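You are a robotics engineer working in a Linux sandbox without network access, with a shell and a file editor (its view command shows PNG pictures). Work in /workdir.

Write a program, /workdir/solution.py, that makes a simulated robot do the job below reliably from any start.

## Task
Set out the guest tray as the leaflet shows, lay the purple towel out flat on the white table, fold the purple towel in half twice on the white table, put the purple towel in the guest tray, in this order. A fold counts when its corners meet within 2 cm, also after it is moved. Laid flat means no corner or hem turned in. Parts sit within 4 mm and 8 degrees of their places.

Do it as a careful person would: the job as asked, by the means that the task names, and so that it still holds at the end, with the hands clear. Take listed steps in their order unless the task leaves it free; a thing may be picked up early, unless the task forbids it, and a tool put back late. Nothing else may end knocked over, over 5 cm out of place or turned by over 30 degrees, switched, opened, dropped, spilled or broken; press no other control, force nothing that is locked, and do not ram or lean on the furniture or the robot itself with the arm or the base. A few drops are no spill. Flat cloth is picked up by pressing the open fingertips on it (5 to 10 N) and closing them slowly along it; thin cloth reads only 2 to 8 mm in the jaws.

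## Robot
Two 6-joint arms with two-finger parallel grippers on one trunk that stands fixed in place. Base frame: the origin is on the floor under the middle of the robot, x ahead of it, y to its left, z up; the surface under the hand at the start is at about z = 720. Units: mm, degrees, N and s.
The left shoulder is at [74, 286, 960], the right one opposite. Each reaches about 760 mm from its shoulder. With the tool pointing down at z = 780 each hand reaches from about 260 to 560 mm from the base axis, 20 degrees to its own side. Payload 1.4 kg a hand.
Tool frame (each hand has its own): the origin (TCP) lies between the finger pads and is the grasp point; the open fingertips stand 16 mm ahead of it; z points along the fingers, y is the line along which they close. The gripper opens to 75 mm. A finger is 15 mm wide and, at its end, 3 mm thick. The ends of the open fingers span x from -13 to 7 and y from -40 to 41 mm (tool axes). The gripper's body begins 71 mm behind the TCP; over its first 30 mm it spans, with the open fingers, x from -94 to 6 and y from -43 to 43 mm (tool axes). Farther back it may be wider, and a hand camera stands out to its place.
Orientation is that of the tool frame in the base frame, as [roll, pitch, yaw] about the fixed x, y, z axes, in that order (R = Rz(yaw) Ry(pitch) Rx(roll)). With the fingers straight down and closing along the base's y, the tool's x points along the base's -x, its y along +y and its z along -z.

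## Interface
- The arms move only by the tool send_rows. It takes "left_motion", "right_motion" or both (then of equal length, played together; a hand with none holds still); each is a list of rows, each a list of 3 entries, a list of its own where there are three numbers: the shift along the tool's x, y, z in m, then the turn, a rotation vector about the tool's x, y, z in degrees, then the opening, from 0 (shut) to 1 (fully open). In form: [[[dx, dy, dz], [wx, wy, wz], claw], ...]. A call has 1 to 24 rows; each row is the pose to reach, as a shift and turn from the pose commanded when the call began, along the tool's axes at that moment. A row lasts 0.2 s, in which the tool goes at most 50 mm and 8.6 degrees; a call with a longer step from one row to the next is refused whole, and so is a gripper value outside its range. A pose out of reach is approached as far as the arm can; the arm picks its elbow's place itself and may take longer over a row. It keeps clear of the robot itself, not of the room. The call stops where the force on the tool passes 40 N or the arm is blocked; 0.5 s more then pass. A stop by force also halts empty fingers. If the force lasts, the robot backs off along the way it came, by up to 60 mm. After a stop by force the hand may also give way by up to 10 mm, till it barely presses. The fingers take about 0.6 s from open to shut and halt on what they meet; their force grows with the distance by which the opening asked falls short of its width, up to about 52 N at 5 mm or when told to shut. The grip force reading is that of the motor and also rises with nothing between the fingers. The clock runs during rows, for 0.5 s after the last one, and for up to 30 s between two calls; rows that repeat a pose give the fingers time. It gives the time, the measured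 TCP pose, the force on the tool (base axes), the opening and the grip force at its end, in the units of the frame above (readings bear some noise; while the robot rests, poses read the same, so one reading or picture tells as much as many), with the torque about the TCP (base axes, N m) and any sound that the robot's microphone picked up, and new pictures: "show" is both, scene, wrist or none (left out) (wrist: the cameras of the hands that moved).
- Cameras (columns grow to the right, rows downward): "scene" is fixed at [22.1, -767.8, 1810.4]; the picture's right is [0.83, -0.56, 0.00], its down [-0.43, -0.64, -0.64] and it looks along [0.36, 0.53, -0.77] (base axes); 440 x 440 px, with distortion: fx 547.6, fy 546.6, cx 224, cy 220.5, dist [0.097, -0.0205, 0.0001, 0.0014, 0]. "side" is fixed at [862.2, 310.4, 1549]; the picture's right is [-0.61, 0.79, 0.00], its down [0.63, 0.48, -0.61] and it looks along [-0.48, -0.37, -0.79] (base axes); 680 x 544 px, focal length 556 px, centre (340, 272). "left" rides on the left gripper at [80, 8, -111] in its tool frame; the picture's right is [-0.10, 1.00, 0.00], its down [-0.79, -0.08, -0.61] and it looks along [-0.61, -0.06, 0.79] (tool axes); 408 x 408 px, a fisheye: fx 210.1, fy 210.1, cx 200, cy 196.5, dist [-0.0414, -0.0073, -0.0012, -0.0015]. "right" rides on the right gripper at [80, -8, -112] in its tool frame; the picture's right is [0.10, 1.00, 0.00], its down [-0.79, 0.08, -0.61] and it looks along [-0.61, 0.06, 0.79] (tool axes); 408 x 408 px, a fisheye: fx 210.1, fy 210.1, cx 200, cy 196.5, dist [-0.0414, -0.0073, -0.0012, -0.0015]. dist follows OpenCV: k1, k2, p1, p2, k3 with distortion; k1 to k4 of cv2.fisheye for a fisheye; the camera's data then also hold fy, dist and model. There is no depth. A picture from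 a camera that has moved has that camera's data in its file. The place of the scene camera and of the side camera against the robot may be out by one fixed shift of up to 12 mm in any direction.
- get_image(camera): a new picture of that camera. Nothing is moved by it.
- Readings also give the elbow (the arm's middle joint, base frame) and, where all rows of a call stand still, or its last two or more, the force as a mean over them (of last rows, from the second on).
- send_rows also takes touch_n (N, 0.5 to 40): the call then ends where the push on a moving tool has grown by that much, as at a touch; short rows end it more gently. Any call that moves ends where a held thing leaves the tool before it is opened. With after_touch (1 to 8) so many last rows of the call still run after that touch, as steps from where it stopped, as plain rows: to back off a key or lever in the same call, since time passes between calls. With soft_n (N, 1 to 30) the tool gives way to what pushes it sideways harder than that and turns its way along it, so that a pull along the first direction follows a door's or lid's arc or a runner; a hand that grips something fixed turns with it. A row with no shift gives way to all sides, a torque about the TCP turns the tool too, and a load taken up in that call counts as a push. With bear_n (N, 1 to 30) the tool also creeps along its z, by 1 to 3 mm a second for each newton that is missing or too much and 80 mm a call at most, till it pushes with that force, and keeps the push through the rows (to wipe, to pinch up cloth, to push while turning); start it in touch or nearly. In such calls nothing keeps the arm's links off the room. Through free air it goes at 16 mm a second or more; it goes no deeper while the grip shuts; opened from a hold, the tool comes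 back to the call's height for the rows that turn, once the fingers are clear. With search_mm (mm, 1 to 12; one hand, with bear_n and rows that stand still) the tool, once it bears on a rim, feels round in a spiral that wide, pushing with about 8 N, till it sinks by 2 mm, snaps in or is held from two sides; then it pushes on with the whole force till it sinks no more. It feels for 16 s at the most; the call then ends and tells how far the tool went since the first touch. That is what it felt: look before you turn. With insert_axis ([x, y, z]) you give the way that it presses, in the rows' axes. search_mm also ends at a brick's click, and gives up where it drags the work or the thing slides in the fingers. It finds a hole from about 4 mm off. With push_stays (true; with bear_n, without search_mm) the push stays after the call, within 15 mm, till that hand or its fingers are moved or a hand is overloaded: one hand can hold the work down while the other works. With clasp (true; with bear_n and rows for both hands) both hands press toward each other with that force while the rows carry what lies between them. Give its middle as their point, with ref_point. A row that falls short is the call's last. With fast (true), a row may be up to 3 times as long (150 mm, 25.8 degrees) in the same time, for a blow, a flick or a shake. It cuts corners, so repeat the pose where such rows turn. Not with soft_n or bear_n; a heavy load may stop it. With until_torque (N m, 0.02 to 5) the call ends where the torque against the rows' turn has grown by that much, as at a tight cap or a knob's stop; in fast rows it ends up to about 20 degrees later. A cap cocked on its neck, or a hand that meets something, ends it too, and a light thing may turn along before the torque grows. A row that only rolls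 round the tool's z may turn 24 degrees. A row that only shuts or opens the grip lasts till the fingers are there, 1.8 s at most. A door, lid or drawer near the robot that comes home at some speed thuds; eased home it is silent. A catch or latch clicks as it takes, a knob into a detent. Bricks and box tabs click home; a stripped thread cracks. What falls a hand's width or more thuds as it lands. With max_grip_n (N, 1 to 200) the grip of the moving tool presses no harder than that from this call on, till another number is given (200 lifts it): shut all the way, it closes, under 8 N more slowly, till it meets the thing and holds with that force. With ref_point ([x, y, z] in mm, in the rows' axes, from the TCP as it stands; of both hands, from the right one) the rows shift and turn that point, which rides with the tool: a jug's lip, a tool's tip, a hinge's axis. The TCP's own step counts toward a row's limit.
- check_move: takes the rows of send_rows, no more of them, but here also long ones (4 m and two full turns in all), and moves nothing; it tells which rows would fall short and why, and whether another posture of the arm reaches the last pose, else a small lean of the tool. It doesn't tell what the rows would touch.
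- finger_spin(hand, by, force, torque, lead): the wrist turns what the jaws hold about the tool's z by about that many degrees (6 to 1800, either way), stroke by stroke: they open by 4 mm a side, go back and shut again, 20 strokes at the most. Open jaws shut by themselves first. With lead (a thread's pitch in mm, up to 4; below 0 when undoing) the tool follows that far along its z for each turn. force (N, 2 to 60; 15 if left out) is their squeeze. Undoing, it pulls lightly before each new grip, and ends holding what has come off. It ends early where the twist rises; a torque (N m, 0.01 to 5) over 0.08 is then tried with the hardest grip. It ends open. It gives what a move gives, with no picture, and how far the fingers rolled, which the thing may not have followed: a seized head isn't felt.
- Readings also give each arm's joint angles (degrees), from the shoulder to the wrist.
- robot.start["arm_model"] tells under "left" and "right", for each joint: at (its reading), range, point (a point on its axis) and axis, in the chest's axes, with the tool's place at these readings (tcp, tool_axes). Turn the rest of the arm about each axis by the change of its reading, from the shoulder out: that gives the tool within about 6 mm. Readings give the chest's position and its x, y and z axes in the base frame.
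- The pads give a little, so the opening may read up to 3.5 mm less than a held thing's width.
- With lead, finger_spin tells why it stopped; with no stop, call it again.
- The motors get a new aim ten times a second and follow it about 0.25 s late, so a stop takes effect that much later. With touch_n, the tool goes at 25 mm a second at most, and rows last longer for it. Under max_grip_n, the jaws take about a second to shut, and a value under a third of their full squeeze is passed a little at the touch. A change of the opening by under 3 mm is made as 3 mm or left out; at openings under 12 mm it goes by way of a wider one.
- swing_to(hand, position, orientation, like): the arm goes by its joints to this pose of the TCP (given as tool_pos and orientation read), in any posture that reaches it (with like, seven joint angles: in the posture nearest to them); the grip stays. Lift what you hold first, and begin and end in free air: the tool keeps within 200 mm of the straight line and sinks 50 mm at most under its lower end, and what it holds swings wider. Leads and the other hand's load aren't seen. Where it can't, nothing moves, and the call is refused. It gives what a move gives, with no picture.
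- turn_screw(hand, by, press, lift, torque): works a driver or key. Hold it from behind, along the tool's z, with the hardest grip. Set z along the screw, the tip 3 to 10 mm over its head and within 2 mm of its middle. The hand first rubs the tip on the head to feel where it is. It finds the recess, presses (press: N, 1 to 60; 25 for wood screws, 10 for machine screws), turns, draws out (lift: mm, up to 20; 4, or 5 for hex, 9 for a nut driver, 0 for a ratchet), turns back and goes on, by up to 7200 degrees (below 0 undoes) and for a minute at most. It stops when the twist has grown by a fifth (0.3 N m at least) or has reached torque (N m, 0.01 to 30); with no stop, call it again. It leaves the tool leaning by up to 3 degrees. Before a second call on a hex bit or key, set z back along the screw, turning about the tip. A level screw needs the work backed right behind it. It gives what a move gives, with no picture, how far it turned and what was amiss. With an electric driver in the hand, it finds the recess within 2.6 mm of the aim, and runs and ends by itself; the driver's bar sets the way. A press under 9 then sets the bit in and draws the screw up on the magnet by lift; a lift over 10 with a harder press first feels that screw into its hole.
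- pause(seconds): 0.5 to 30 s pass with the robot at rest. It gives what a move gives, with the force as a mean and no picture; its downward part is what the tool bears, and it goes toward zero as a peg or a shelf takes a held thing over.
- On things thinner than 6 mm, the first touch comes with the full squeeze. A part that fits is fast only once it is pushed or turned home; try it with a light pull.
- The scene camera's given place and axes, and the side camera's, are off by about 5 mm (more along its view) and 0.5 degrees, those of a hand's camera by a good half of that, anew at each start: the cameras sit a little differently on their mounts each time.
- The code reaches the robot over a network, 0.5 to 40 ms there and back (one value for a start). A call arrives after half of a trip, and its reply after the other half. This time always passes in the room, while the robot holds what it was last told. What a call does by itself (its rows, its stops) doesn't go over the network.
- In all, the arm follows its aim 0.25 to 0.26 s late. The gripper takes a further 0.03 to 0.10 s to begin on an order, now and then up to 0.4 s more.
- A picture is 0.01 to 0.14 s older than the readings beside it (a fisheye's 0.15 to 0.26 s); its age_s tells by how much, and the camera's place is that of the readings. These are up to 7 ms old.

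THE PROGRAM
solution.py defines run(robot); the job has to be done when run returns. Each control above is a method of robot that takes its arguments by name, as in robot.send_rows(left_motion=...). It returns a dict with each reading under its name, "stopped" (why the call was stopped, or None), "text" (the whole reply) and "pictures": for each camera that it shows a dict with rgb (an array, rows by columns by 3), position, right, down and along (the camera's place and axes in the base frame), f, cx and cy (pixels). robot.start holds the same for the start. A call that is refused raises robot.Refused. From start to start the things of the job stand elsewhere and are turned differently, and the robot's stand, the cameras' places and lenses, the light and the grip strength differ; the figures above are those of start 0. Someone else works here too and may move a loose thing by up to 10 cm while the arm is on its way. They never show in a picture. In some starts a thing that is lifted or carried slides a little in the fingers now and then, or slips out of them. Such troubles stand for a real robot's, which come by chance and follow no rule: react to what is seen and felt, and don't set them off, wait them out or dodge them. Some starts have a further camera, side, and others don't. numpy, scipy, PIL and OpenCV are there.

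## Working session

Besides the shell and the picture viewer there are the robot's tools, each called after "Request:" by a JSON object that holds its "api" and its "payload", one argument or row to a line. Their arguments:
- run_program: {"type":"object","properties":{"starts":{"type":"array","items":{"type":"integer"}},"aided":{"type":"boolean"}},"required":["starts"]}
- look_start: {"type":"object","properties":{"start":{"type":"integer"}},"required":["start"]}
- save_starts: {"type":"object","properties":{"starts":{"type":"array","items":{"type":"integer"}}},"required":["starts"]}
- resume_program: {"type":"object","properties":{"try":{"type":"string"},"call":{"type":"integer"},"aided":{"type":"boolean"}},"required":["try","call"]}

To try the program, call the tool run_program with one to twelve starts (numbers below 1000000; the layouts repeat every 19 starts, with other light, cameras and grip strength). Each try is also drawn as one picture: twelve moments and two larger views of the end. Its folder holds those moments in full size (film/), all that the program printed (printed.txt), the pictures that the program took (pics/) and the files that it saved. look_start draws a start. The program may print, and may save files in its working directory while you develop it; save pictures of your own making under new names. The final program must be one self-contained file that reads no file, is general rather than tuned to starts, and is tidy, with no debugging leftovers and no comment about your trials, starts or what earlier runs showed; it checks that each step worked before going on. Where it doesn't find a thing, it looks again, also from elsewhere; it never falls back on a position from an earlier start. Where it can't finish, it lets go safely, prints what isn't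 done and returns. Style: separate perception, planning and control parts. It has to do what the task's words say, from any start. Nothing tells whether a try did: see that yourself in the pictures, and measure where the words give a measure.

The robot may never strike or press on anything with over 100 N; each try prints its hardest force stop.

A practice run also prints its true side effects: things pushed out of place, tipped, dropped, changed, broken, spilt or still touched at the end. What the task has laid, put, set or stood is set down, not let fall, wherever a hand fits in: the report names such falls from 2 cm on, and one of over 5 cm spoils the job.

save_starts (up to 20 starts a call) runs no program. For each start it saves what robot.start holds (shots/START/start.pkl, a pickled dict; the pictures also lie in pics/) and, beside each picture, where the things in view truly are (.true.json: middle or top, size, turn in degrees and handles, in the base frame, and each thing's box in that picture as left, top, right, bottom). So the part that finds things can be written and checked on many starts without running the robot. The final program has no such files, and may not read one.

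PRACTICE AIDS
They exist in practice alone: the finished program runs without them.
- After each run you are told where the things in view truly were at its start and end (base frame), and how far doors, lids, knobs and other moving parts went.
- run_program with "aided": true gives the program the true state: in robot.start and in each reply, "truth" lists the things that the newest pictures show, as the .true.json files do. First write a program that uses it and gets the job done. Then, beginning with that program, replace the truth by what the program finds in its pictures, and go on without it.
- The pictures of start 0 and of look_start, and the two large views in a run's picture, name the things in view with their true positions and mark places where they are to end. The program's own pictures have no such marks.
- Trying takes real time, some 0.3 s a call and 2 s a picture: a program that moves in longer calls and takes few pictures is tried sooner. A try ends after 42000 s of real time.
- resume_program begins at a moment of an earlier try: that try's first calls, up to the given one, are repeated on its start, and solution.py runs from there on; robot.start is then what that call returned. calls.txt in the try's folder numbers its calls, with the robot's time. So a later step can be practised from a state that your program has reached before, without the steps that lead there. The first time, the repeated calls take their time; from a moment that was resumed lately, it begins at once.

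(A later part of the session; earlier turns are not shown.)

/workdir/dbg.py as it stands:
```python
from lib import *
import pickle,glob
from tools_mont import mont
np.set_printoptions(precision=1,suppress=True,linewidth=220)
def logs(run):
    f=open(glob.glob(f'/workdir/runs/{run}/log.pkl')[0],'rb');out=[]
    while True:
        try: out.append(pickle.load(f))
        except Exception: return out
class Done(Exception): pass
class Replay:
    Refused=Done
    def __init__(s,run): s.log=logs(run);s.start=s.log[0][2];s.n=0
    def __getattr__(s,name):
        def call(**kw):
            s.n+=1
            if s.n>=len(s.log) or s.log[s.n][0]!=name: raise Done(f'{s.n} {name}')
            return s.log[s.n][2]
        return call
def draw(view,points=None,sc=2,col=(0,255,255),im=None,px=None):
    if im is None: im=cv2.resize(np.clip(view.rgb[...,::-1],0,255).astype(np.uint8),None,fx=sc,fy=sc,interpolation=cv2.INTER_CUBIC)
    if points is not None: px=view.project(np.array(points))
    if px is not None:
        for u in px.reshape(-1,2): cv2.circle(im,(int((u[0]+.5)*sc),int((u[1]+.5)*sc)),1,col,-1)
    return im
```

```bash
cd /workdir && cat exp/cloth2.py && cat exp/e9.py
```

```text
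exec(open('/workdir/exp/cloth.py').read())
STIFF = vec(80, 70, 80, 22, 16, 16)
def pressed(arm, pose, force):
    q = arm._joints_for(pose, arm.joints); hand, pts, ax = arm.model.true_chain(q)
    tau = np.cross(ax, hand.outward(vec(0, 0, FINGERTIP)) - pts)[:, 2] / 1000 * force
    step = pose.step_to(arm.model.true_chain(q - np.degrees(tau / STIFF))[0]); step[:2] *= .7; step[3:] *= .7; step[2] = min(step[2], -10)
    return step
def hand_at(arm, point, yaw, lean=0): return tip_reach(arm, point, yaw, radial(arm, point), lean)
def level(arm, point, yaw):
    """hand whose closing line stays level: leans in its own plane first"""
    side = 0 if abs(wrap(radial(arm, point) - yaw)) < 90 else 180
    if abs(wrap(radial(arm, point) - yaw - side)) > 65: return hand_at(arm, point, yaw)
    return tip_reach(arm, point, yaw, yaw + side)
def pinch2(rec, body, poses, openings, force=9, rows=7, look=True, drift=None):
    for a, p in poses.items(): a.opening = openings[a]
    body.move({a: [p.shifted(UP * 45), p.shifted(UP * 14)] for a, p in poses.items()}, dwell=1)
    if look: shots(rec, *[a.side for a in poses])
    body.settle({a: p.shifted(UP * 8) for a, p in poses.items()}, tolerance=1.5, tries=1)
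    R = {}
    for a, p in poses.items():
        touch = a.steps_to([p])[0]; st = pressed(a, p, force); deep = touch @ (p.inverse() @ p.nudged(st)); o = openings[a]; dr = a.pose.R.T @ at_height(drift[a], 0) if drift else np.zeros(3)
        R[a] = [(touch, o), (touch.blend(deep, .33), o), (touch.blend(deep, .67), o), (deep, o), (deep.shifted(vec(0, 0, .2)), o)] + [(deep.shifted(vec(0, 0, .2 + .2 * (k + 1)) + dr * min(1, (k + 1.7) / rows)), o * (1 - (k + 1) / rows)) for k in range(rows)]
        R[a] += [(R[a][-1][0], 0)]; a.unload = R[a][-1][0].inverse() @ touch.shifted(dr)
    st = body.send(R)
    for a, p in poses.items(): rec.mark('pinched', f"{a.side} off {tip(a) - p.outward(vec(0, 0, FINGERTIP))} lean {np.degrees(np.arccos(-p.R[2, 2])):.0f} w {a.width} g {body.readings[a.side + '_grasp_force']} F {body.readings[a.side + '_force']}")
    if st: body.jaws({a: 0 for a in poses})
    else: body.send({a: [(Pose().blend(a.unload, .5), 0), (a.unload, 0)] for a in poses})
def corners(rec, tag, expect, *cams):
    shots(rec, *cams); C = rec.towel(tag)[:, :2]
    return np.array(expect, float) if rec.fake else C
def carry(body, yaws, points, stride=22):
    """points: list of {arm: tip point}"""
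    return go(body, [{a: hand_at(a, p[a], yaws[a]) for a in yaws} for p in points], stride, 6)
def release(rec, body, arms, opening=66, rise=100):
    body.send({a: [(Pose(a.pose.R.T @ UP * .3 * (k + 1)), opening * min(1, (k + 1) / 4)) for k in range(5)] for a in arms})
    shots(rec, *[a.side for a in arms]); rec.towel('opened')
    body.move({a: [a.pose.shifted(UP * 25), a.pose.shifted(UP * rise)] for a in arms}, stride=25, dwell=2)
def lay(rec, body, yaws, start, way, offs, M, half, h, low, expect, mode):
    """start: xy of the line over the lower edge, offs: arm -> xy offset from it; low(C) -> {arm: xy on the lower edge}"""
    arms = list(yaws); cams = [a.side for a in arms]; m = max(M.values()); hang = 2 * half - m; D = {a: M[a] + 6 + (h - 9) * .3 for a in arms}; say('  D', list(D.values()))
    def at(d, z): return {a: at_height(start + way * d + offs[a], 720 + z + m - M[a]) for a in arms}
    up = {a: tip(a) + UP * 50 for a in arms}
    if mode == 'F':
        carry(body, yaws, [up, at(-5, hang + 15)], 30); state(rec, body, 'lifted'); corners(rec, 'hang', expect, 'side', *cams)
        top = hang - half + 12; carry(body, yaws, [at(35, hang - 15), at(80, hang - 58), at(half + 5, top)], 24); sign = 1
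    else:
        carry(body, yaws, [up, at(0, hang - half + (35 if half > 150 else 20))], 24); top = hang - half; sign = -1
    state(rec, body, 'turn'); C = corners(rec, 'turn', expect, 'side', *cams); E = low(C); P = {a: tip(a) for a in arms}
    def curve(E, ts):
        out = []
        for t in ts:
            out.append({a: at_height(P[a][:2] + (E[a] + sign * way * D[a] - P[a][:2]) * (.35 * t + .65 * math.sin(t * math.pi / 2)), 720 + h + (top + m - M[a] - h) * (.35 * (1 - t) + .65 * math.cos(t * math.pi / 2))) for a in arms})
        return out
    carry(body, yaws, curve(E, (.2, .4, .6, .78)), 20); C = corners(rec, 'near', expect, *cams); E = low(C)
    carry(body, yaws, curve(E, (.9, 1)), 12); C = corners(rec, 'held', expect, *cams); E = low(C)
    body.settle({a: hand_at(a, at_height(E[a] + sign * way * D[a], 720 + h), yaws[a]) for a in arms}, tolerance=3, tries=1); state(rec, body, 'laid')
    tips = {a: tip(a) for a in arms}; release(rec, body, arms); C = corners(rec, 'RELEASED', expect, 'side', *cams)
    return C, tips
exec(open('/workdir/exp/cloth2.py').read())
PLAN = {2: ('F', 64, 18, 1), 21: ('F', 64, 40, 1), 40: ('F', 40, 18, 1), 59: ('F', 40, 40, 1), 78: ('C', 40, 25, 1), 16: ('F', 40, 30, 1), 35: ('C', 64, 25, 1),
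        97: ('F', 64, 30, 2), 3: ('F', 48, 30, 2), 22: ('C', 40, 18, 2), 9: ('F', 48, 25, 1), 7: ('F', 40, 25, 1)}
def experiment(robot):
    rec, body, scene, L, R = begin(robot); yb = scene.board.p[1] + 240; edge = scene.board.p[0] - 190
    mode, m, h, hands = PLAN[START]; say(PLAN[START]); op = 58; inset = m - op / 2
    park = Pose((330, yb - 150, 900), hand_axes(70, 25)); R.move(park)
    C = np.array(rec.truth['purple towel']['own_corners'])[:, :2]; ex, ey = vec(1, 0), vec(0, 1)
    near_t = vec(max(edge + 15, 195), max(yb + 165, 115)); flat = [near_t + ex * 410 - ey * 135, near_t + ex * 410 + ey * 135, near_t + ey * 135, near_t - ey * 135]
    C = survey(rec, scene, L, 'start', 430, C); far = (C[0] + C[1]) / 2; w = direction(heading(C[1] - C[0]) - 90)
    if far[0] < near_t[0] + 410:
        g = far - w * inset; e = near_t + ex * (410 + 20 - m)
        pinch2(rec, body, {L: level(L, at_height(g, 722), 0 + heading(w))if 0 else tip_reach(L, at_height(far - w * 22, 722), heading(w))}, {L: op})
        L.move(tip_reach(L, at_height(far - w * 22, 730), heading(w)), tip_reach(L, at_height(e + ex * (m - 22), 728), 0), stride=18, swing=4)
        release(rec, body, [L]); C = survey(rec, scene, L, 'after far', 430, C)
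    u = unit(C[2] - C[3]); w = vec(u[1], -u[0]); yaw = heading(u)
    if hands == 1: G = {L: (C[2] + C[3]) / 2 + w * inset}; E = {L: near_t + ex * (m + 5)}
    else: G = {R: C[3] + u * 20 + w * inset, L: C[2] - u * 20 + w * inset}; E = {R: near_t + ex * (m + 5) - ey * 113, L: near_t + ex * (m + 5) + ey * 113}
    flip = -180 if hands == 1 and E[L][1] < 230 else 0; yaw += flip
    P = {a: level(a, at_height(g, 722), yaw) for a, g in G.items()}; L.move(P[L].shifted(UP * 90))
    pinch2(rec, body, P, {a: op for a in G})
    carry(body, {a: yaw for a in G}, [{a: at_height(G[a] - w * 15, 735) for a in G}]); carry(body, {a: 90 + flip for a in G}, [{a: at_height(E[a], 720 + h - 6) for a in G}], 20); state(rec, body, 'dragged')
    release(rec, body, list(G)); C = corners(rec, 'FLAT', flat, 'side', *[a.side for a in G])
    if norm(C[0] - C[3]) < 300: return
    if flip: L.move(Pose((330, near_t[1] + 100, 860), hand_axes(0)))
    # fold 1
    u = unit(C[2] - C[3]); w = vec(u[1], -u[0]); yaw = heading(u); G = {R: C[3] + u * 20 + w * inset, L: C[2] - u * 20 + w * inset}
    for g in G.values(): g[0] = max(g[0], 222)
    P = {a: level(a, at_height(g, 722), yaw) for a, g in G.items()}; L.move(P[L].shifted(UP * 90)); pinch2(rec, body, P, {R: op, L: op})
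    span = norm(tip(L)[:2] - tip(R)[:2]); x0 = max(255, edge + 15) if mode == 'F' else max(245, edge + 5); y0 = max(yb + 165, 115)
    xh = x0 if mode == 'F' else x0 + 240; exp1 = [(xh, y0 - 135), (xh, y0 + 135), (xh, y0 + 135), (xh, y0 - 135)]
    def low(C): u = unit(C[1] - C[0]); c = (C[0] + C[1]) / 2; return {R: c - u * span / 2, L: c + u * span / 2}
    C, T = lay(rec, body, {R: 90, L: 90}, vec(x0, y0), ex, {R: -ey * span / 2, L: ey * span / 2}, {R: m, L: m}, 205, h, low, exp1, mode)
    say('  FOLD1', 'top-low', C[3] - C[0], C[2] - C[1], 'top-tip', C[3] - T[R][:2], C[2] - T[L][:2])
    if max(norm(C[0] - C[3]), norm(C[1] - C[2])) > 70: return
    # fold 2
    u = unit(C[1] + C[2] - C[0] - C[3]); into = vec(u[1], -u[0]) * (1 if mode == 'F' else -1); turn0 = heading(u) - 90
    inner = max((C[0], C[3]), key=lambda c: c @ into); corner = inner + u * (max(C[0] @ u, C[3] @ u) - inner @ u); loop = (C[0] + C[3]) / 2 + into * 195
    m2 = m + 6; op2 = 66; hc, hl = (R, L) if mode == 'F' else (L, R); yaws = {R: 90, L: -90} if mode == 'F' else {R: 90, L: 20}
    cl = direction(yaws[hc] + turn0 + 90); gc = corner + into * 18 + u * m2 - cl * op2 / 2; gl = loop - into * 10 + u * 22; side, Mc = 18, m2
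    if mode == 'F': cl = into; gc = corner + into * (m2 - op2 / 2) + u * 22; side, Mc = m2, 28
    P = {hc: level(hc, at_height(gc, 724), yaws[hc] + turn0), hl: level(hl, at_height(gl, 724), yaws[hl] + turn0)}
    R.move(P[R].shifted(UP * 90)); L.move(hand_at(L, vec(P[L].p[0], tip(L)[1], 830), 0), Pose((P[L].p[0], P[L].p[1] + 130, 830), P[L].R), P[L].shifted(UP * 90))
    pinch2(rec, body, P, {hc: op2, hl: 50}, drift={hc: cl * 28, hl: -into * 20})
    dx = (tip(hl)[:2] - tip(hc)[:2]) @ into; sx = 1 if mode == 'F' else -1
    offs = {hc: vec(0, 0), hl: vec(sx * dx, 0)}; xs = tip(hc)[0]; ys = y0 - 115 if mode == 'F' else y0 - 140
    ye = ys if mode == 'F' else ys + 160; exp2 = [(xs - sx * side, ye)] * 4
    def low(C): c = (C[1] + C[2]) / 2 + ex * sx * side; return {hc: c, hl: c + vec(sx * dx, 0)}
    C, T = lay(rec, body, yaws, vec(xs, ys), ey, offs, {hc: Mc, hl: 28}, 135, h + 10, low, exp2, mode)
    say('  FOLD2', 'top-low', (C[0] + C[3] - C[1] - C[2]) / 2, 'pairs', C[3] - C[0], C[2] - C[1], 'top-tip', C[[0, 3]] - T[hc][:2], 'GAPS', gaps(C))
    if mode == 'C' and yb >= 0: R.move(park); R = L
    else: L.move(hand_at(L, tip(L) + vec(0, 120, 20), yaws[L]), Pose((400, yb + 330, 900), hand_axes(0, 10)))
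    if max(gaps(C)) > 90: return
    ry = 90 if R.side == 'right' else -90
    # carry
    m3 = m + 12; op3 = 72; c = C.mean(0); g = vec(max(C[:, 0] * sx) * sx + sx * (m3 - op3 / 2), c[1] + sx * 48)
    P = level(R, at_height(g, 727), ry); R.move(hand_at(R, tip(R) + UP * 10, 30), P.shifted(UP * 70)); pinch2(rec, body, {R: P}, {R: op3}, 11)
    bay = scene.tray.p[:2] + vec(0, 57); hang = 200 - m3; yy = bay[1] - sx * 20
    carry(body, {R: ry}, [{R: at_height(g, 790)}, {R: at_height(g + ex * sx * 30, 765 + hang)}], 24); state(rec, body, 'lifted'); say('  GAPS', gaps(corners(rec, 'hang', C, 'side', 'left', 'right')))
    xe = bay[0] + sx * 112
    carry(body, {R: ry}, [{R: vec(xe, yy, 770 + hang)}, {R: vec(xe - sx * 8, yy, 745 + hang)}], 28)
    carry(body, {R: ry}, [{R: p + UP * 14} for p in arc(vec(xe - sx * 8, yy), -sx * ex, hang, 12, h + 12)], 18); state(rec, body, 'laid'); corners(rec, 'held', C, 'right')
    release(rec, body, [R], 72, 130); say('  FINAL GAPS', gaps(corners(rec, 'TRAY', C, 'right', 'side')), 'bay', bay)
```

```bash
cd /workdir && cat exp/cloth.py exp/dev.py src/j_control.py
```

```text
def tip_pose(point, yaw, lean=0.0, towards=None):
    R = hand_axes(yaw, lean, towards)
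    return Pose(np.array(point, float) - R[:, 2] * FINGERTIP + UP * 6 * abs(R[2, 0]), R)
def tip_reach(arm, point, yaw, towards=None, lean=0.0, room=5):
    best = None
    for a in np.arange(lean, 56, 2.0):
        p = tip_pose(point, yaw, a, towards); r = arm.model.room(p, 45 if point[2] < 728 else 28)
        if r > room: return p
        if best is None or r > best[0] + .3: best = (r, p)
    say('   tight', arm.side, np.round(point), round(yaw), round(best[0])); return best[1]
def radial(arm, xy): return heading(np.array(xy[:2]) - arm.model.base[:2])
def tip(arm): return arm.pose.outward(vec(0, 0, FINGERTIP))
def pinch(rec, body, poses, opening, force=7, rows=8):
    for a in poses: a.opening = opening
    body.move({a: [p.shifted(UP * 60), p.shifted(UP * 15)] for a, p in poses.items()})
    body.move({a: [p.shifted(UP * 5)] for a, p in poses.items()}, stride=8, dwell=1)
    body.settle({a: p.shifted(UP * 4) for a, p in poses.items()}, tolerance=1.5, tries=1)
    for a, p in poses.items():
        down = a.pose.R.T @ -UP
        ops = [opening] * 4 + list(np.linspace(opening, 0, rows + 1)[1:]) + [0] * 2
        try: st = body.send({a: [(Pose(), o) for o in ops]}, bear_n=force, insert_axis=down.tolist())
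        except rec.Refused as e:
            say('refused', e); body.send({a: [(Pose(down * k), opening) for k in (6, 12, 4 + force * 2)]}); st = body.send({a: [(Pose(), o) for o in ops[3:]]})
        if st: body.jaws({a: 0})
        rec.mark('pinched', f"{a.side} off {a.pose.p - p.p} rot {p.step_to(a.pose)[3:]} w {a.width} g {body.readings[a.side + '_grasp_force']} F {body.readings[a.side + '_force']}")
    body.send({a: [(Pose(a.pose.R.T @ UP * k), 0) for k in (6, 12, 6 + force * 1.7)] for a in poses})
def state(rec, body, tag):
    rec.mark(tag, *[f"{a.side} tip {tip(a)} w {a.width} g {body.readings[a.side + '_grasp_force']}" for a in (body.left, body.right) if a.opening < 70])
def shots(rec, *cams):
    for c in cams:
        if c != 'side' or 'side' in rec.start['pictures']: rec.get_image(camera=c)
def let_go(body, arms, opening=50, away=UP * 60):
    body.jaws({a: opening for a in arms}, rows=3)
    body.move({a: [a.pose.shifted(away * .4), a.pose.shifted(away)] for a in arms}, stride=20)
def left_pose(L, point, yaw):
    if point[0] < 275: return tip_pose(point, yaw, -min(20, (275 - point[0]) * .3), 0)
    return tip_reach(L, point, yaw)
def survey(rec, scene, L, tag, x, expect, y=420):
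    L.opening = 75; L.move(L.pose.shifted(UP * 40), Pose((x, scene.board.p[1] + y, 930), hand_axes(0, 0)), dwell=2); scene.look(L); shots(rec, 'side')
    C = rec.towel(tag)[:, :2]
    return np.array(expect, float) if rec.fake else C
def go(body, ways, stride=18, swing=4):
    paths = {k: [] for k in ways[0]}; at = {k: k.pose for k in ways[0]}
    for w in ways:
        n = max(len(in_steps(at[k], [w[k]], stride, swing)) for k in w)
        for k in w: paths[k] += [at[k].blend(w[k], (i + 1) / n) for i in range(n)]
        at = w
    return body.follow(paths)
def flatten(rec, body, scene, L, opening=58, near_x=205):
    edge, yb = scene.board.p[0] - 190, scene.board.p[1] + 240
    C = np.array(rec.truth['purple towel']['own_corners'])[:, :2]
    psi = -3; ax = direction(psi); near_t = vec(max(edge + 20, near_x), yb + 185); far_t = near_t + ax * 410; s = direction(psi + 90) * 135
    far = (C[0] + C[1]) / 2; yaw = heading(C[1] - C[0]) - 90
    if far[0] < far_t[0] + 10:
        g = far - direction(yaw) * 22
        pinch(rec, body, {L: left_pose(L, at_height(g, 722), yaw)}, opening)
        e = far_t + ax * 25 - ax * 22
        L.move(left_pose(L, at_height(g, 730), yaw), left_pose(L, at_height(e, 728), psi), stride=16, swing=4); state(rec, body, 'far dragged')
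        let_go(body, [L], 65); C = survey(rec, scene, L, 'after far', 430, C)
    near = (C[2] + C[3]) / 2; yaw = heading(C[2] - C[3]) - 90
    g = near + direction(yaw) * 22
    pinch(rec, body, {L: left_pose(L, at_height(g, 722), yaw)}, opening)
    e = near_t + ax * 22
    L.move(left_pose(L, at_height(g, 730), yaw), left_pose(L, at_height(e, 728), psi), stride=18, swing=4); state(rec, body, 'near dragged')
    let_go(body, [L], 65); return survey(rec, scene, L, 'flat', 430, [far_t - s, far_t + s, near_t + s, near_t - s])
def arc(start, way, length, extra, end_height=12):
    """tip points from hanging to laid"""
    out = []
    for t in (.12, .3, .5, .7, .87, 1):
        out.append(at_height(start + way * (length + extra) * (.5 * t + .5 * math.sin(t * math.pi / 2)), 720 + end_height + (length - end_height) * (.5 * (1 - t) + .5 * math.cos(t * math.pi / 2))))
    return out
def gaps(C): return [round(norm(p - q)) for i, p in enumerate(C) for q in C[:i]]
# ---------------------------------------------------------------- development harness
import os, pickle, builtins, traceback
np.set_printoptions(precision=1, suppress=True, linewidth=220)
START = int(os.getcwd().split('start')[-1].split('_')[0]) if 'start' in os.getcwd() else 0
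VARIANT = START // 19
_out = open('out.txt', 'w') if 'runs' in os.getcwd() else None
def say(*a): builtins.print(*a, file=_out, flush=True)
def wall():
    open('.t', 'w').write('x'); return os.stat('.t').st_mtime
class Recorder:
    def __init__(s, robot):
        s.robot = robot; s.start = robot.start; s.Refused = robot.Refused; s.truth = {}; s.n = 0; s.t0 = wall(); s.f = open('log.pkl', 'wb'); s.clock = 0
        s.keep('start', {}, robot.start)
    def keep(s, name, kw, res):
        for t in res.get('truth', []): s.truth[t['name']] = t
        s.clock = res.get('clock', s.clock)
        pickle.dump((name, kw, res), s.f); s.f.flush(); return res
    def __getattr__(s, name):
        def call(**kw):
            s.n += 1
            res = s.keep(name, kw, getattr(s.robot, name)(**kw))
            odd = [f'{k}:{str(v)[:70]}' for k, v in res.items() if ('short' in k or 'sound' in k or 'reach' in k) and v]
            if res.get('stopped') or odd: say(f'   #{s.n} t={s.clock}', (res.get('stopped') or '')[:90], odd or '')
            return res
        return call
    def mark(s, *a): say(f'#{s.n} t={s.clock:.0f} w={wall() - s.t0:.0f}', *a)
    def towel(s, tag='', cam=None):
        if cam: s.get_image(camera=cam)
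        t = s.truth['purple towel']; C = np.array(t['own_corners'])
        s.mark('TOWEL', tag, C.astype(int).tolist(), 'sides', np.linalg.norm(C - np.roll(C, -1, 0), axis=1).astype(int), 'top', t['top_z'], 'open', t['lies_open']); return C
def begin(robot, teach=('left', 'right')):
    rec = Recorder(robot); body = Body(rec); scene = Scene(body); L, R = body.left, body.right
    if rec.truth:
        t = rec.truth['bamboo guest tray']['centre']; scene.tray = on_floor(t); scene.board = scene.tray @ on_floor(BOARD_MIDDLE)
    rec.fake = getattr(type(robot), 'fake', False)
    if rec.fake: scene.sight_tray = lambda arm: True; scene.look = lambda arm: None
    scene.find_tray(); T = scene.tray.p
    def P(x, y, z, *a): return Pose((T[0] + x, T[1] + y, z), hand_axes(*a))
    if 'left' in teach:
        scene.teach(L, [in_reach(L.model, (T[0] + x, T[1] + y, z), yaw, lean) for x, y, z, yaw, lean in ((-20, 150, 890, -70, 10), (70, 130, 860, -20, 15), (20, 110, 900, 50, 0))])
    L.move(Pose((330, max(T[1] + 450, 250), 930), hand_axes(0, 10)))
    if 'right' in teach:
        scene.teach(R, [in_reach(R.model, (T[0] + x, T[1] + y, z), yaw, lean) for x, y, z, yaw, lean in ((0, -120, 930, 0, 10), (0, -60, 880, -60, 0), (20, 0, 880, 30, 20), (-30, 130, 880, 80, 25))])
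    rec.mark('taught', L.model.errors, R.model.errors)
    return rec, body, scene, L, R
def run(robot):
    try: experiment(robot)
    except Exception: say(*[l[:150] for l in traceback.format_exc().split('\n') if l.startswith('  File') or not l.startswith(' ')]); builtins.print('failed, see out.txt')


# =============================================================================
# Control: moving the true hands through the world
# =============================================================================

MOST_ROWS = 24
STRAIGHTEST_ELBOW = 20.0


class Trouble(Exception):
    """A step did not work."""


def in_steps(start, waypoints, stride=35.0, swing=7.0):
    """Poses for one row each, in straight lines through the waypoints."""
    poses = []
    for goal in waypoints:
        step = start.step_to(goal)
        count = max(1, math.ceil(norm(step[:3]) / stride), math.ceil(norm(step[3:]) / swing))
        poses += [start.blend(goal, (k + 1) / count) for k in range(count)]
        start = goal
    return poses


class Body:
    """The robot's controls, with its latest readings."""

    def __init__(self, robot):
        self.robot = robot
        self.left, self.right = Arm(self, "left"), Arm(self, "right")
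        self.take(robot.start)

    def take(self, readings):
        self.readings = readings
        for arm in (self.left, self.right):
            arm.joints = arm.model.joints_of(readings, arm.side)
            arm.width = float(readings[arm.side + "_gripper_width"])

    def send(self, rows, **options):
        """Sends {arm: [(pose from the commanded one, opening)]}; gives why the call stopped, or None."""
        motions = {arm.side + "_motion": [[(pose.p / 1000).tolist(), turn_vector(pose.R).tolist(),
                                           float(np.clip(opening / FULL_OPENING, 0, 1))] for pose, opening in own]
                   for arm, own in rows.items()}
        self.take(self.robot.send_rows(**motions, **options))
        for arm, own in rows.items():
            arm.opening = own[-1][1]
        return self.readings["stopped"]

    def follow(self, paths, dwell=0, **options):
        """Takes {arm: [world pose for each row]} together; gives why that stopped early, or None."""
        count = max(len(poses) for poses in paths.values()) + dwell
        paths = {arm: list(poses) + [poses[-1]] * (count - len(poses)) for arm, poses in paths.items()}
        done, stopped = 0, None
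        while done < count and not stopped:
            steps = {arm: arm.steps_to(poses[done:done + MOST_ROWS]) for arm, poses in paths.items()}
            rows = {arm: [Pose()] for arm in paths}
            for together in zip(*steps.values()):
                parts = max(len(in_steps(own[-1], [step], 48.0, 8.4)) for own, step in zip(rows.values(), together))
                for own, step in zip(rows.values(), together):
                    own += [own[-1].blend(step, (k + 1) / parts) for k in range(parts)]
                done += len(own) <= MOST_ROWS + 1
            stopped = self.send({arm: [(step, arm.opening) for step in own[1:MOST_ROWS + 1]]
                                 for arm, own in rows.items()}, **options)
        return stopped

    def move(self, goals, stride=35.0, swing=7.0, **options):
        """Takes {arm: [waypoints]} together in straight lines."""
        return self.follow({arm: in_steps(arm.pose, own, stride, swing) for arm, own in goals.items()}, **options)

    def settle(self, goals, tolerance=1.0, tries=3, **options):
        """Takes out what the soft joints leave of the way to {arm: pose}."""
        for _ in range(tries):
            off = {arm: [goal] for arm, goal in goals.items() if norm((arm.pose.p - goal.p) * vec(1, 1, 0.5)) > tolerance}
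            if off:
                self.move(off, dwell=1, **options)

    def jaws(self, openings, rows=1, **options):
        """Takes the fingers of {arm: opening in mm} there evenly, with the hands at rest."""
        shares = [(k + 1) / rows for k in range(rows)] + [1.0]
        return self.send({arm: [(Pose(), arm.opening + (opening - arm.opening) * share) for share in shares]
                          for arm, opening in openings.items()}, **options)

    def pause(self, seconds):
        self.take(self.robot.pause(seconds=seconds))


class Arm:
    """One arm, spoken to in poses of its true hand in the world."""

    def __init__(self, body, side):
        start = body.robot.start
        self.body, self.side = body, side
        self.model = ArmModel(start, side)
        self.given_mount = read_pose(start, side).inverse() @ camera_pose(start["pictures"][side])
        self.mount = self.given_mount
        self.mount_errors = []
        self.joints, self.width = None, FULL_OPENING
        self.opening = FULL_OPENING

    @property
    def pose(self):
        return self.model.true_chain(self.joints)[0]

    def steps_to(self, poses):
        """World poses of the true hand as steps from the hand's read pose."""
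        origin = self.model.chain(self.joints)[0].inverse()
        joints, steps = self.joints, []
        for pose in poses:
            joints = self._joints_for(pose, joints)
            steps.append(origin @ self.model.chain(joints)[0])
        return steps

    def _joints_for(self, pose, near):
        """Where the arm is too short for the pose, the hand leans outward till it gets there."""
        outward = direction(heading(pose.p - self.model.base))
        for lean in range(0, 50, 2):
            joints = self.model.solve(Pose(pose.p, turn(vec(outward[1], -outward[0], 0) * lean) @ pose.R), near)
            if joints is not None and joints[2] > STRAIGHTEST_ELBOW and joints[3] < self.model.limits[3, 1] - 3.0:
                return joints
        raise Trouble(f"the {self.side} hand can't reach {np.round(pose.p)}")

    def move(self, *waypoints, **options):
        return self.body.move({self: waypoints}, **options)

    def shift(self, shift, **options):
        return self.move(self.pose.shifted(shift), **options)

    def settle(self, goal, **options):
        self.body.settle({self: goal}, **options)

    def jaws(self, opening, **options):
        return self.body.jaws({self: opening}, **options)

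    def picture(self):
        picture = self.body.robot.get_image(camera=self.side)["pictures"][self.side]
        return View(picture, self.pose @ self.mount, self.mount, self.width)

    def learn_mount(self, view):
        errors = measure_mount(view, self.given_mount)
        if errors is not None:
            self.mount_errors.append(errors)
            self.mount = view.mount = self.given_mount.nudged(np.median(self.mount_errors, axis=0))
```

```bash
cd /workdir && for s in 40 78 2 3 9; do echo "=== $s"; cut -c1-230 runs/011_start$s/out.txt | grep -v "^  File" | head -60; done
```

```text
=== 40
#16 t=24 w=99 taught [ 0.6  0.8  2.   2.8  2.1 -0.5  0.4 -1.5  1.  15.5  3.   6.2 -0.9 -0.8  0.4  0.2  0.2  0.1] [-2.2  0.5  0.4  0.2 -0.1 -3.   0.7 -1.1  1.  -4.3  8.4  4.1 -0.2  2.3 -0.7 -0.2 -0.3 -0.5]
('F', 40, 18, 1)
#20 t=28 w=117 TOWEL start [[618, 57, 727], [711, 312, 723], [489, 411, 725], [426, 160, 723]] sides [271 243 258 217] top 763.0 open 0.54
#25 t=42 w=304 pinched left off [14.6 -2.3 -4.2] lean 0 w 6.7 g 6.2 F [0.2, -1.0, 10.0]
#28 t=47 w=413 dragged left tip [238.4 166.3 738.5] w 3.8 g 54.3
#30 t=50 w=440 TOWEL opened [[646, 68, 727], [627, 333, 723], [213, 295, 726], [240, 29, 723]] sides [265 415 267 407] top 730.0 open 1.0
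#33 t=51 w=448 TOWEL FLAT [[646, 68, 727], [627, 333, 723], [213, 295, 726], [240, 29, 723]] sides [265 415 267 407] top 730.0 open 1.0
   #36 t=59.2  ["left hand out of reach, approached as far as the arm can:row 1 (row 1: the arm would meet the robot's body; short by 13.0 mm an"]
   #39 t=60.0  ["left hand out of reach, approached as far as the arm can:row 1 (row 1: the arm would meet the robot's body; short by 21.0 mm an"]
Traceback (most recent call last):   File "solution.py", line 780, in run   File "solution.py", line 812, in experiment   File "<string>", line 24, in pinch2   File "solution.py", line 561, in send   File "solution.py", line 754, 
=== 78
#16 t=24 w=98 taught [ 0.3 -0.2  1.6  3.7  1.8 -0.8  0.6 -1.4  1.  16.4  0.6  2.4 -0.2 -0.7  2.3  0.2  0.3  0.2] [-1.8  0.2  0.8 -0.  -0.2 -2.7  0.9 -1.2  1.2 -2.3  6.4  5.  -0.4  2.1 -0.9 -0.2 -0.6 -0.4]
('C', 40, 25, 1)
#20 t=28 w=114 TOWEL start [[618, 57, 727], [711, 312, 723], [489, 411, 725], [426, 160, 723]] sides [271 243 258 217] top 763.0 open 0.54
#25 t=42 w=300 pinched left off [13.7 -2.4 -5. ] lean 0 w 4.2 g 40.8 F [-0.4, -0.8, 9.6]
#28 t=47 w=395 dragged left tip [238.7 162.4 746.2] w 3.9 g 40.2
#30 t=48 w=414 TOWEL opened [[641, 66, 727], [622, 332, 723], [208, 292, 726], [232, 28, 723]] sides [266 415 265 410] top 729.0 open 0.99
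#33 t=50 w=422 TOWEL FLAT [[641, 66, 727], [622, 332, 723], [208, 292, 726], [232, 28, 723]] sides [266 415 265 410] top 729.0 open 0.99
   #36 t=57.8  ["left hand out of reach, approached as far as the arm can:row 1 (row 1: the arm would meet the robot's body; short by 15.0 mm an"]
   #39 t=58.6  ["left hand out of reach, approached as far as the arm can:row 1 (row 1: the arm would meet the robot's body; short by 23.0 mm an"]
Traceback (most recent call last):   File "solution.py", line 780, in run   File "solution.py", line 812, in experiment   File "<string>", line 24, in pinch2   File "solution.py", line 561, in send   File "solution.py", line 754, 
=== 2
#16 t=24 w=97 taught [ 0.6  0.5  1.9  3.2  1.8 -0.8  0.3 -1.5  1.1 16.4  2.5  3.4 -1.3 -0.8  1.   0.  -0.2  0.2] [-1.7  0.   1.4 -0.3  0.2 -2.4  0.8 -1.1  1.1 -0.1  8.   5.2 -0.4  1.3 -1.1 -0.5 -0.6 -0.4]
('F', 64, 18, 1)
#20 t=28 w=115 TOWEL start [[618, 57, 727], [711, 312, 723], [489, 411, 725], [426, 160, 723]] sides [271 243 258 217] top 763.0 open 0.54
#25 t=43 w=307 pinched left off [11.5 -0.8 -5.7] lean 0 w 7.2 g 11.0 F [-1.1, -0.5, 9.0]
#28 t=48 w=399 dragged left tip [262.4 167.2 735.4] w 7.0 g 9.8
#30 t=55 w=517 TOWEL opened [[642, 62, 727], [627, 327, 723], [217, 286, 725], [237, 27, 723]] sides [265 412 259 406] top 738.0 open 0.97
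#33 t=57 w=531 TOWEL FLAT [[642, 62, 727], [627, 327, 723], [217, 286, 725], [237, 27, 723]] sides [265 412 259 406] top 738.0 open 0.97
   #40 t=71.7 stopped in row 11 (left hand): the held thing left the tool; the commanded pose is now the 
#40 t=72 w=681 pinched right off [0.1 0.3 2.6] lean 0 w 9.4 g 25.7 F [-0.2, 0.3, 2.2]
#40 t=72 w=681 pinched left off [ 3.2 -9.8  2.3] lean 0 w 12.2 g 0.1 F [-0.4, 1.2, 5.4]
  D [72.7, 72.7]
#42 t=76 w=850 lifted left tip [ 245.9  267.7 1071.4] w 4.3 g 54.1 right tip [ 250.    60.3 1071.9] w 4.8 g 33.8
#45 t=76 w=859 TOWEL hang [[263, 26, 723], [276, 298, 723], [233, 289, 1053], [231, 40, 1053]] sides [272 332 249 331] top 1088.0 open 0.13
#46 t=80 w=942 turn left tip [474.4 268.6 890.1] w 4.3 g 53.9 right tip [465.5  62.4 889.2] w 4.8 g 33.5
#49 t=80 w=951 TOWEL turn [[264, 26, 723], [281, 300, 723], [461, 293, 885], [448, 49, 880]] sides [274 242 244 242] top 910.0 open 0.55
#52 t=83 w=1006 TOWEL near [[264, 26, 723], [281, 300, 723], [363, 291, 774], [345, 35, 762]] sides [274  96 256  90] top 798.0 open 0.52
#55 t=84 w=1074 TOWEL held [[264, 26, 723], [281, 300, 723], [345, 291, 734], [329, 41, 741]] sides [274  65 250  69] top 767.0 open 0.52
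#56 t=85 w=1101 laid left tip [351.6 267.8 740.1] w 4.3 g 53.9 right tip [339.4  60.7 743.1] w 4.8 g 33.5
#59 t=92 w=1281 TOWEL opened [[264, 26, 723], [281, 300, 723], [338, 296, 728], [328, 40, 728]] sides [274  57 256  65] top 758.0 open 0.52
#63 t=94 w=1293 TOWEL RELEASED [[264, 26, 723], [281, 300, 723], [338, 296, 728], [328, 40, 728]] sides [274  57 256  65] top 758.0 open 0.52
  FOLD1 top-low [64. 14.] [57. -4.] top-tip [-11.4 -20.7] [-13.6  28.2]
   #66 t=101.3  ['left hand out of reach, approached as far as the arm can:row 2 (row 2: the arm would meet the other arm; short by 5.0 mm and 5.']
   #67 t=102.8  ['left hand out of reach, approached as far as the arm can:row 5 (row 5: the arm would meet the other arm; short by 15.0 mm and 1']
   #70 t=103.7  ['left hand out of reach, approached as far as the arm can:row 1 (row 1: the arm would meet the other arm; short by 26.0 mm and 1']
Traceback (most recent call last):   File "solution.py", line 780, in run   File "solution.py", line 827, in experiment   File "<string>", line 24, in pinch2   File "solution.py", line 561, in send   File "solution.py", line 754, 
=== 3
#16 t=24 w=94 taught [ 0.1 -1.3  1.  -1.4  1.2  0.4  0.8 -1.4  0.9 -7.5  1.8 -3.8 -1.1 -1.6  0.5 -0.   0.2  0.1] [ -0.7  -1.4   0.6  -1.7  -1.3  -1.6   0.8  -1.3   1.3 -11.1  -1.   -1.6  -0.8   0.8  -0.2  -0.1  -0.4  -0.2]
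('F', 48, 30, 2)
#20 t=28 w=111 TOWEL start [[630, -70, 727], [698, 193, 723], [467, 269, 725], [429, 14, 723]] sides [271 243 257 217] top 763.0 open 0.54
#26 t=43 w=304 pinched right off [16.1  1.3  0.1] lean 14 w 7.1 g 6.6 F [-0.6, -0.3, 11.1]
#26 t=43 w=304 pinched left off [12.7 -3.  -4.8] lean 0 w 6.8 g 8.6 F [-0.6, 0.2, 8.5]
#29 t=48 w=421 dragged left tip [246.6 231.6 749.1] w 6.5 g 7.6 right tip [248.5   7.  736.5] w 4.3 g 57.2
#32 t=50 w=452 TOWEL opened [[618, -34, 727], [619, 238, 723], [211, 253, 723], [216, -17, 738]] sides [272 408 270 402] top 744.0 open 1.0
#36 t=52 w=471 TOWEL FLAT [[618, -34, 727], [619, 238, 723], [211, 253, 723], [209, -17, 723]] sides [272 408 270 409] top 732.0 open 1.0
   #42 t=63.4 stopped in row 10 (left hand): the held thing left the tool; the commanded pose is now the 
#42 t=63 w=690 pinched right off [13.4 -1.   3.5] lean 0 w 14.6 g 2.5 F [0.1, -0.3, 1.6]
#42 t=63 w=690 pinched left off [17.6 -4.  -0.8] lean 0 w 14.9 g 8.3 F [-1.1, 1.7, 5.2]
  D [60.3, 60.3]
#44 t=68 w=809 lifted left tip [ 248.   226.4 1087.8] w 4.7 g 56.8 right tip [ 249.     2.3 1091.1] w 4.7 g 57.4
#47 t=68 w=815 TOWEL hang [[201, -34, 730], [279, 224, 723], [246, 238, 1081], [246, -6, 1081]] sides [269 359 244 354] top 1113.0 open 0.11
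#48 t=71 w=895 turn left tip [475.  222.9 906.7] w 4.7 g 57.2 right tip [468.8   2.8 907.7] w 4.7 g 57.4
#51 t=71 w=901 TOWEL turn [[247, -36, 723], [286, 228, 723], [471, 235, 906], [467, -9, 906]] sides [266 260 244 287] top 929.0 open 0.58
#54 t=74 w=978 TOWEL near [[247, -36, 723], [286, 228, 723], [360, 227, 790], [339, -35, 778]] sides [266  99 263 107] top 808.0 open 0.52
#57 t=76 w=1033 TOWEL held [[246, -36, 723], [286, 228, 723], [344, 221, 753], [311, -35, 756]] sides [267  65 258  72] top 777.0 open 0.5
#58 t=77 w=1075 laid left tip [342.3 207.9 749.7] w 4.7 g 56.7 right tip [308.7 -16.  753.1] w 4.3 g 57.2
#61 t=84 w=1270 TOWEL opened [[246, -36, 723], [286, 228, 723], [304, 231, 730], [277, -35, 728]] sides [267  19 267  31] top 757.0 open 0.51
#65 t=85 w=1288 TOWEL RELEASED [[246, -36, 723], [286, 228, 723], [304, 231, 730], [277, -35, 728]] sides [267  19 267  31] top 757.0 open 0.51
  FOLD1 top-low [31.  1.] [18.  3.] top-tip [-31.7 -19. ] [-38.3  23.1]
   #66 t=86.1  ['right hand out of reach, approached as far as the arm can:row 1 (row 1: the arm would meet the other arm; short by 10.0 mm and 3']
   #68 t=93.4  ['left hand out of reach, approached as far as the arm can:row 7 (row 7: the arm would meet the other arm; short by 27.0 mm and 0']
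   #69 t=94.1  ['left hand out of reach, approached as far as the arm can:row 1 (row 1: the arm would meet the other arm; short by 16.0 mm and 0']
   #73 t=97.2  ['right hand out of reach, approached as far as the arm can:row 6 (row 6: the arm would meet the other arm; short by 5.0 mm and 0.']
#73 t=97 w=1386 pinched right off [ 1.9 -1.6  1.4] lean 0 w 56.4 g 0.8 F [-1.4, -0.2, 12.8]
#73 t=97 w=1386 pinched left off [-3.2  0.9 -2.5] lean 16 w 42.8 g 0.6 F [1.5, -1.4, 13.5]
  D [43.3, 43.3]
   #75 t=99.5  ['left hand out of reach, approached as far as the arm can:row 1 (row 1: the arm would meet the other arm; short by 9.0 mm and 3.', 'right hand out of reach, approached as far as the arm can:row 1 (row 1: the arm wo
#75 t=100 w=1457 lifted left tip [436.5 -34.6 728.4] w 3.1 g 56.8 right tip [313.5 -15.7 731.5] w 8.1 g 35.2
#78 t=100 w=1462 TOWEL hang [[296, -48, 723], [282, 220, 723], [302, 225, 729], [310, -35, 736]] sides [268  21 260  23] top 765.0 open 0.46
   #79 t=100.4  ['right hand out of reach, approached as far as the arm can:row 1 (row 1: the arm would meet the other arm; short by 14.0 mm and 1']
#79 t=100 w=1491 turn left tip [435.5 -30.6 742.7] w 3.1 g 56.3 right tip [312.4 -16.3 732.3] w 8.1 g 34.3
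#82 t=100 w=1496 TOWEL turn [[296, -48, 723], [282, 220, 723], [302, 225, 729], [309, -35, 736]] sides [268  21 260  22] top 765.0 open 0.45
   #83 t=101.7  ['right hand out of reach, approached as far as the arm can:row 2 (row 2: the arm would meet the other arm; short by 11.0 mm and 1']
#85 t=102 w=1536 TOWEL near [[301, -35, 726], [282, 220, 723], [302, 225, 729], [307, -23, 752]] sides [255  21 249  29] top 780.0 open 0.43
#88 t=107 w=1721 TOWEL held [[336, 238, 752], [286, 245, 723], [296, 269, 729], [342, 245, 763]] sides [58 26 62 14] top 813.0 open 0.21
#89 t=109 w=1755 laid left tip [469.1 299.7 764.6] w 3.1 g 56.6 right tip [345.8 300.5 763.2] w 7.8 g 34.0
#92 t=116 w=1884 TOWEL opened [[316, 280, 752], [278, 275, 723], [288, 305, 728], [312, 299, 773]] sides [48 32 51 28] top 782.0 open 0.26
#96 t=118 w=1911 TOWEL RELEASED [[317, 276, 757], [276, 274, 723], [285, 302, 729], [315, 296, 777]] sides [53 30 56 28] top 784.0 open 0.26
  FOLD2 top-low [35.5 -2. ] pairs [-2. 20.] [ 9. 28.] top-tip [[-28.8 -24.5]
 [-30.8  -4.5]] GAPS [41, 41, 29, 20, 45, 31]
   #97 t=121.8  ['left hand out of reach, approached as far as the arm can:row 16 (row 16: the arm would meet the other arm; short by 18.0 mm and']
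   tight right [341. 335. 727.] 90 -1
Traceback (most recent call last):   File "solution.py", line 780, in run   File "solution.py", line 840, in experiment   File "solution.py", line 640, in move   File "solution.py", line 585, in move   File "solution.py", line 572
=== 9
#16 t=25 w=97 taught [ 0.4 -0.7  1.4 -0.6  0.7  1.9  0.4 -1.4  1.  -2.1  1.9  1.2 -0.5 -0.2  0.7  0.3 -0.2 -0.2] [-1.5 -0.1  0.5  0.9 -0.4 -0.6  1.  -1.2  1.2 -2.1  5.1  5.4 -0.7  1.  -0.5 -0.5 -0.1 -0.1]
('F', 48, 25, 1)
#20 t=28 w=113 TOWEL start [[662, 192, 727], [714, 458, 723], [479, 522, 725], [456, 265, 723]] sides [271 243 258 218] top 763.0 open 0.54
#25 t=38 w=201 pinched left off [14.9 -1.  -0.6] lean 0 w 5.0 g 35.8 F [-0.3, 0.4, 9.9]
#28 t=43 w=288 dragged left tip [310.9 271.  740.5] w 4.0 g 51.9
#30 t=44 w=316 TOWEL opened [[681, 197, 726], [675, 468, 723], [264, 399, 725], [317, 137, 723]] sides [271 416 267 368] top 747.0 open 0.94
#33 t=46 w=331 TOWEL FLAT [[681, 197, 726], [675, 468, 723], [265, 399, 726], [319, 135, 723]] sides [271 415 269 367] top 747.0 open 0.95
   #39 t=55.0 stopped in row 10 (left hand): the held thing left the tool; the commanded pose is now the 
#39 t=55 w=460 pinched right off [16.3  9.4 -0.4] lean 16 w 16.0 g 2.5 F [-0.2, -1.5, 2.7]
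#39 t=55 w=460 pinched left off [14.3 -0.9  3.8] lean 0 w 14.3 g 0.6 F [-0.4, 0.7, 2.5]
  D [58.8, 58.8]
#41 t=60 w=614 lifted left tip [ 264.8  372.7 1089.3] w 6.1 g 29.3 right tip [ 262.9  159.3 1090.4] w 4.2 g 51.9
#44 t=60 w=621 TOWEL hang [[291, 138, 723], [224, 398, 733], [258, 383, 1086], [257, 140, 1082]] sides [268 354 243 360] top 1108.0 open 0.1
#45 t=64 w=711 turn left tip [486.7 373.2 905.8] w 6.1 g 28.2 right tip [477.9 154.7 903.5] w 4.2 g 52.1
#48 t=64 w=717 TOWEL turn [[267, 135, 723], [259, 405, 725], [485, 388, 907], [472, 143, 900]] sides [270 290 245 270] top 923.0 open 0.56
#51 t=68 w=801 TOWEL near [[267, 135, 723], [260, 405, 725], [346, 392, 786], [354, 142, 790]] sides [270 106 250 110] top 810.0 open 0.51
#54 t=69 w=844 TOWEL held [[267, 135, 723], [260, 405, 725], [327, 394, 748], [326, 143, 751]] sides [270  71 251  65] top 771.0 open 0.51
#55 t=70 w=865 laid left tip [321.2 379.5 749.2] w 6.1 g 28.6 right tip [324.7 160.6 744.7] w 4.2 g 52.6
#58 t=72 w=898 TOWEL opened [[267, 135, 723], [260, 405, 725], [320, 411, 728], [289, 142, 729]] sides [270  60 270  23] top 754.0 open 0.51
#62 t=74 w=922 TOWEL RELEASED [[267, 135, 723], [260, 405, 725], [320, 411, 728], [287, 142, 728]] sides [270  60 271  21] top 754.0 open 0.51
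  FOLD1 top-low [20.  7.] [60.  6.] top-tip [-37.7 -18.6] [-1.2 31.5]
   #65 t=81.8  ['left hand out of reach, approached as far as the arm can:row 7 (row 7: the arm would meet the other arm; short by 8.0 mm and 0.']
#70 t=87 w=1095 pinched right off [33.3 -0.5 -2.7] lean 14 w 8.6 g 48.0 F [-2.5, -3.1, 14.1]
#70 t=87 w=1095 pinched left off [-14.7   6.5   0. ] lean 0 w 4.2 g 52.3 F [-0.8, -0.4, 13.6]
  D [41.8, 41.8]
   #72 t=90.0  ['right hand out of reach, approached as far as the arm can:row 5 (row 5: the arm would meet the other arm; short by 12.0 mm and 1']
#72 t=90 w=1209 lifted left tip [442.1 154.5 844.4] w 4.2 g 51.7 right tip [337.  153.8 833.8] w 8.0 g 44.2
#75 t=90 w=1218 TOWEL hang [[327, 127, 838], [251, 324, 725], [290, 345, 732], [332, 135, 843]] sides [239  44 241  10] top 864.0 open 0.36
   #76 t=91.6  ['right hand out of reach, approached as far as the arm can:row 3 (row 3: the arm would meet the other arm; short by 4.0 mm and 1.']
#76 t=92 w=1269 turn left tip [444.8 170.9 906.3] w 4.2 g 51.9 right tip [339.1 168.2 893. ] w 8.0 g 43.9
#79 t=92 w=1275 TOWEL turn [[329, 140, 894], [257, 270, 725], [282, 295, 731], [333, 148, 900]] sides [225  35 229  10] top 921.0 open 0.26
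#82 t=96 w=1419 TOWEL near [[323, 283, 796], [254, 273, 725], [278, 295, 731], [325, 288, 805]] sides [99 33 87 10] top 838.0 open 0.21
#85 t=98 w=1487 TOWEL held [[315, 305, 759], [253, 273, 725], [276, 297, 727], [317, 309, 769]] sides [77 33 59 10] top 803.0 open 0.23
#86 t=99 w=1523 laid left tip [423.7 327.3 753.2] w 4.2 g 52.2 right tip [318.8 325.2 748.4] w 7.8 g 43.4
#89 t=106 w=1665 TOWEL opened [[305, 300, 745], [252, 273, 725], [276, 295, 725], [296, 315, 762]] sides [62 32 46 24] top 785.0 open 0.25
#93 t=108 w=1688 TOWEL RELEASED [[305, 300, 745], [252, 273, 725], [276, 295, 725], [297, 315, 762]] sides [62 32 47 24] top 785.0 open 0.25
  FOLD2 top-low [37.  23.5] pairs [-8. 15.] [24. 22.] top-tip [[-13.8 -25.2]
 [-21.8 -10.2]] GAPS [59, 29, 33, 17, 62, 29]
   tight right [329. 344. 727.] 90 -1
Traceback (most recent call last):   File "solution.py", line 780, in run   File "solution.py", line 840, in experiment   File "solution.py", line 640, in move   File "solution.py", line 585, in move   File "solution.py", line 572
```

```bash
cd /workdir && cat pics.py && python pics.py 011_start9 5 25 left,right,side 5 0.8; ls runs/011_start9 runs/011_start9/film
```

```text
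import sys
from dbg import *
# pics.py run from to cams cols scale
run,a,b,cams,cols,sc=sys.argv[1],int(sys.argv[2]),int(sys.argv[3]),sys.argv[4].split(','),int(sys.argv[5]),float(sys.argv[6]);ims=[];lab=[]
for r in run.split(','):
  for n,(name,kw,res) in enumerate(logs(r)):
    for c,p in res.get('pictures',{}).items():
        if a<=n<=b and c in cams:
            im=np.asarray(p['rgb'])[...,::-1]
            im=im[:290] if c in('left','right') else cv2.resize(im,(408,int(408*im.shape[0]/im.shape[1])),interpolation=cv2.INTER_AREA)
            ims.append(np.ascontiguousarray((255*(im/255.)**.75).astype(np.uint8)));lab.append(f'{r[9:]} {n}{c[0]}')
mont(ims,'tmp/a.png',cols,sc,lab)
runs/011_start9:
calls.txt
film
film.png
log.pkl
out.txt
pics
printed.txt
solution.py

runs/011_start9/film:
00_0s.png
01_12s.png
02_18s.png
03_32s.png
04_44s.png
05_50s.png
06_61s.png
07_68s.png
08_80s.png
09_96s.png
10_106s.png
11_112s.png
```

View /workdir/tmp/a.png

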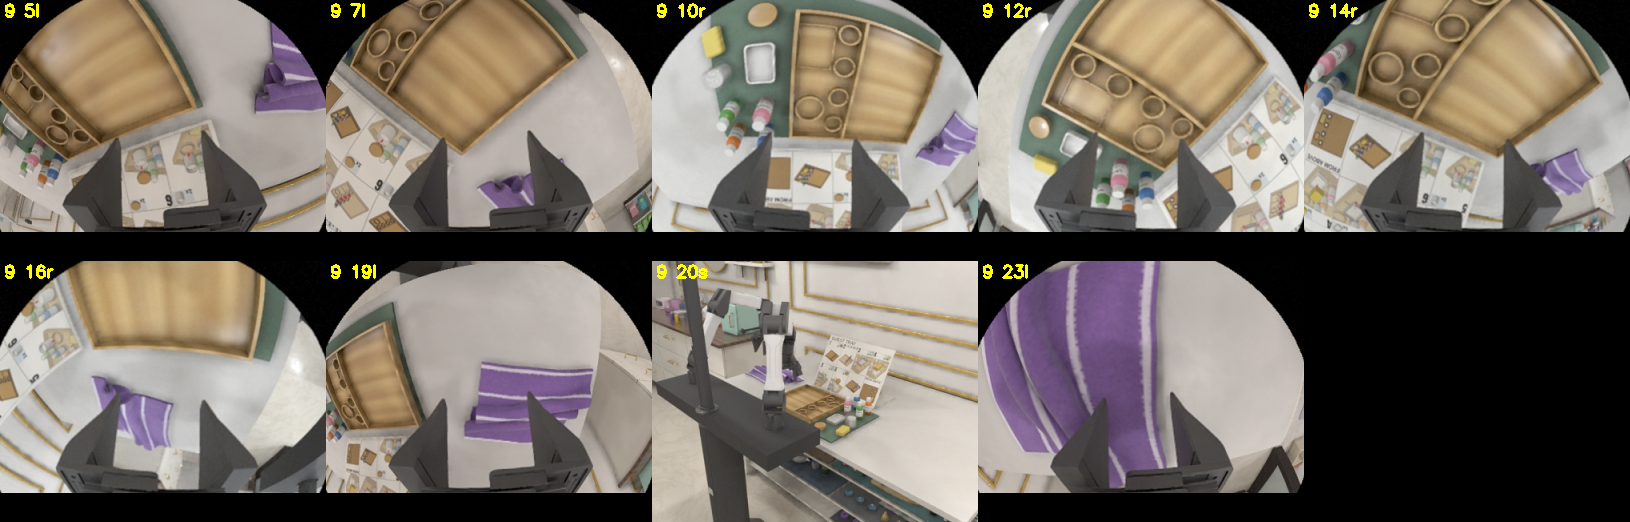

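```bash
cd /workdir && python pics.py 011_start9 29 69 left,right 5 0.9
```

```text
(no output)
```

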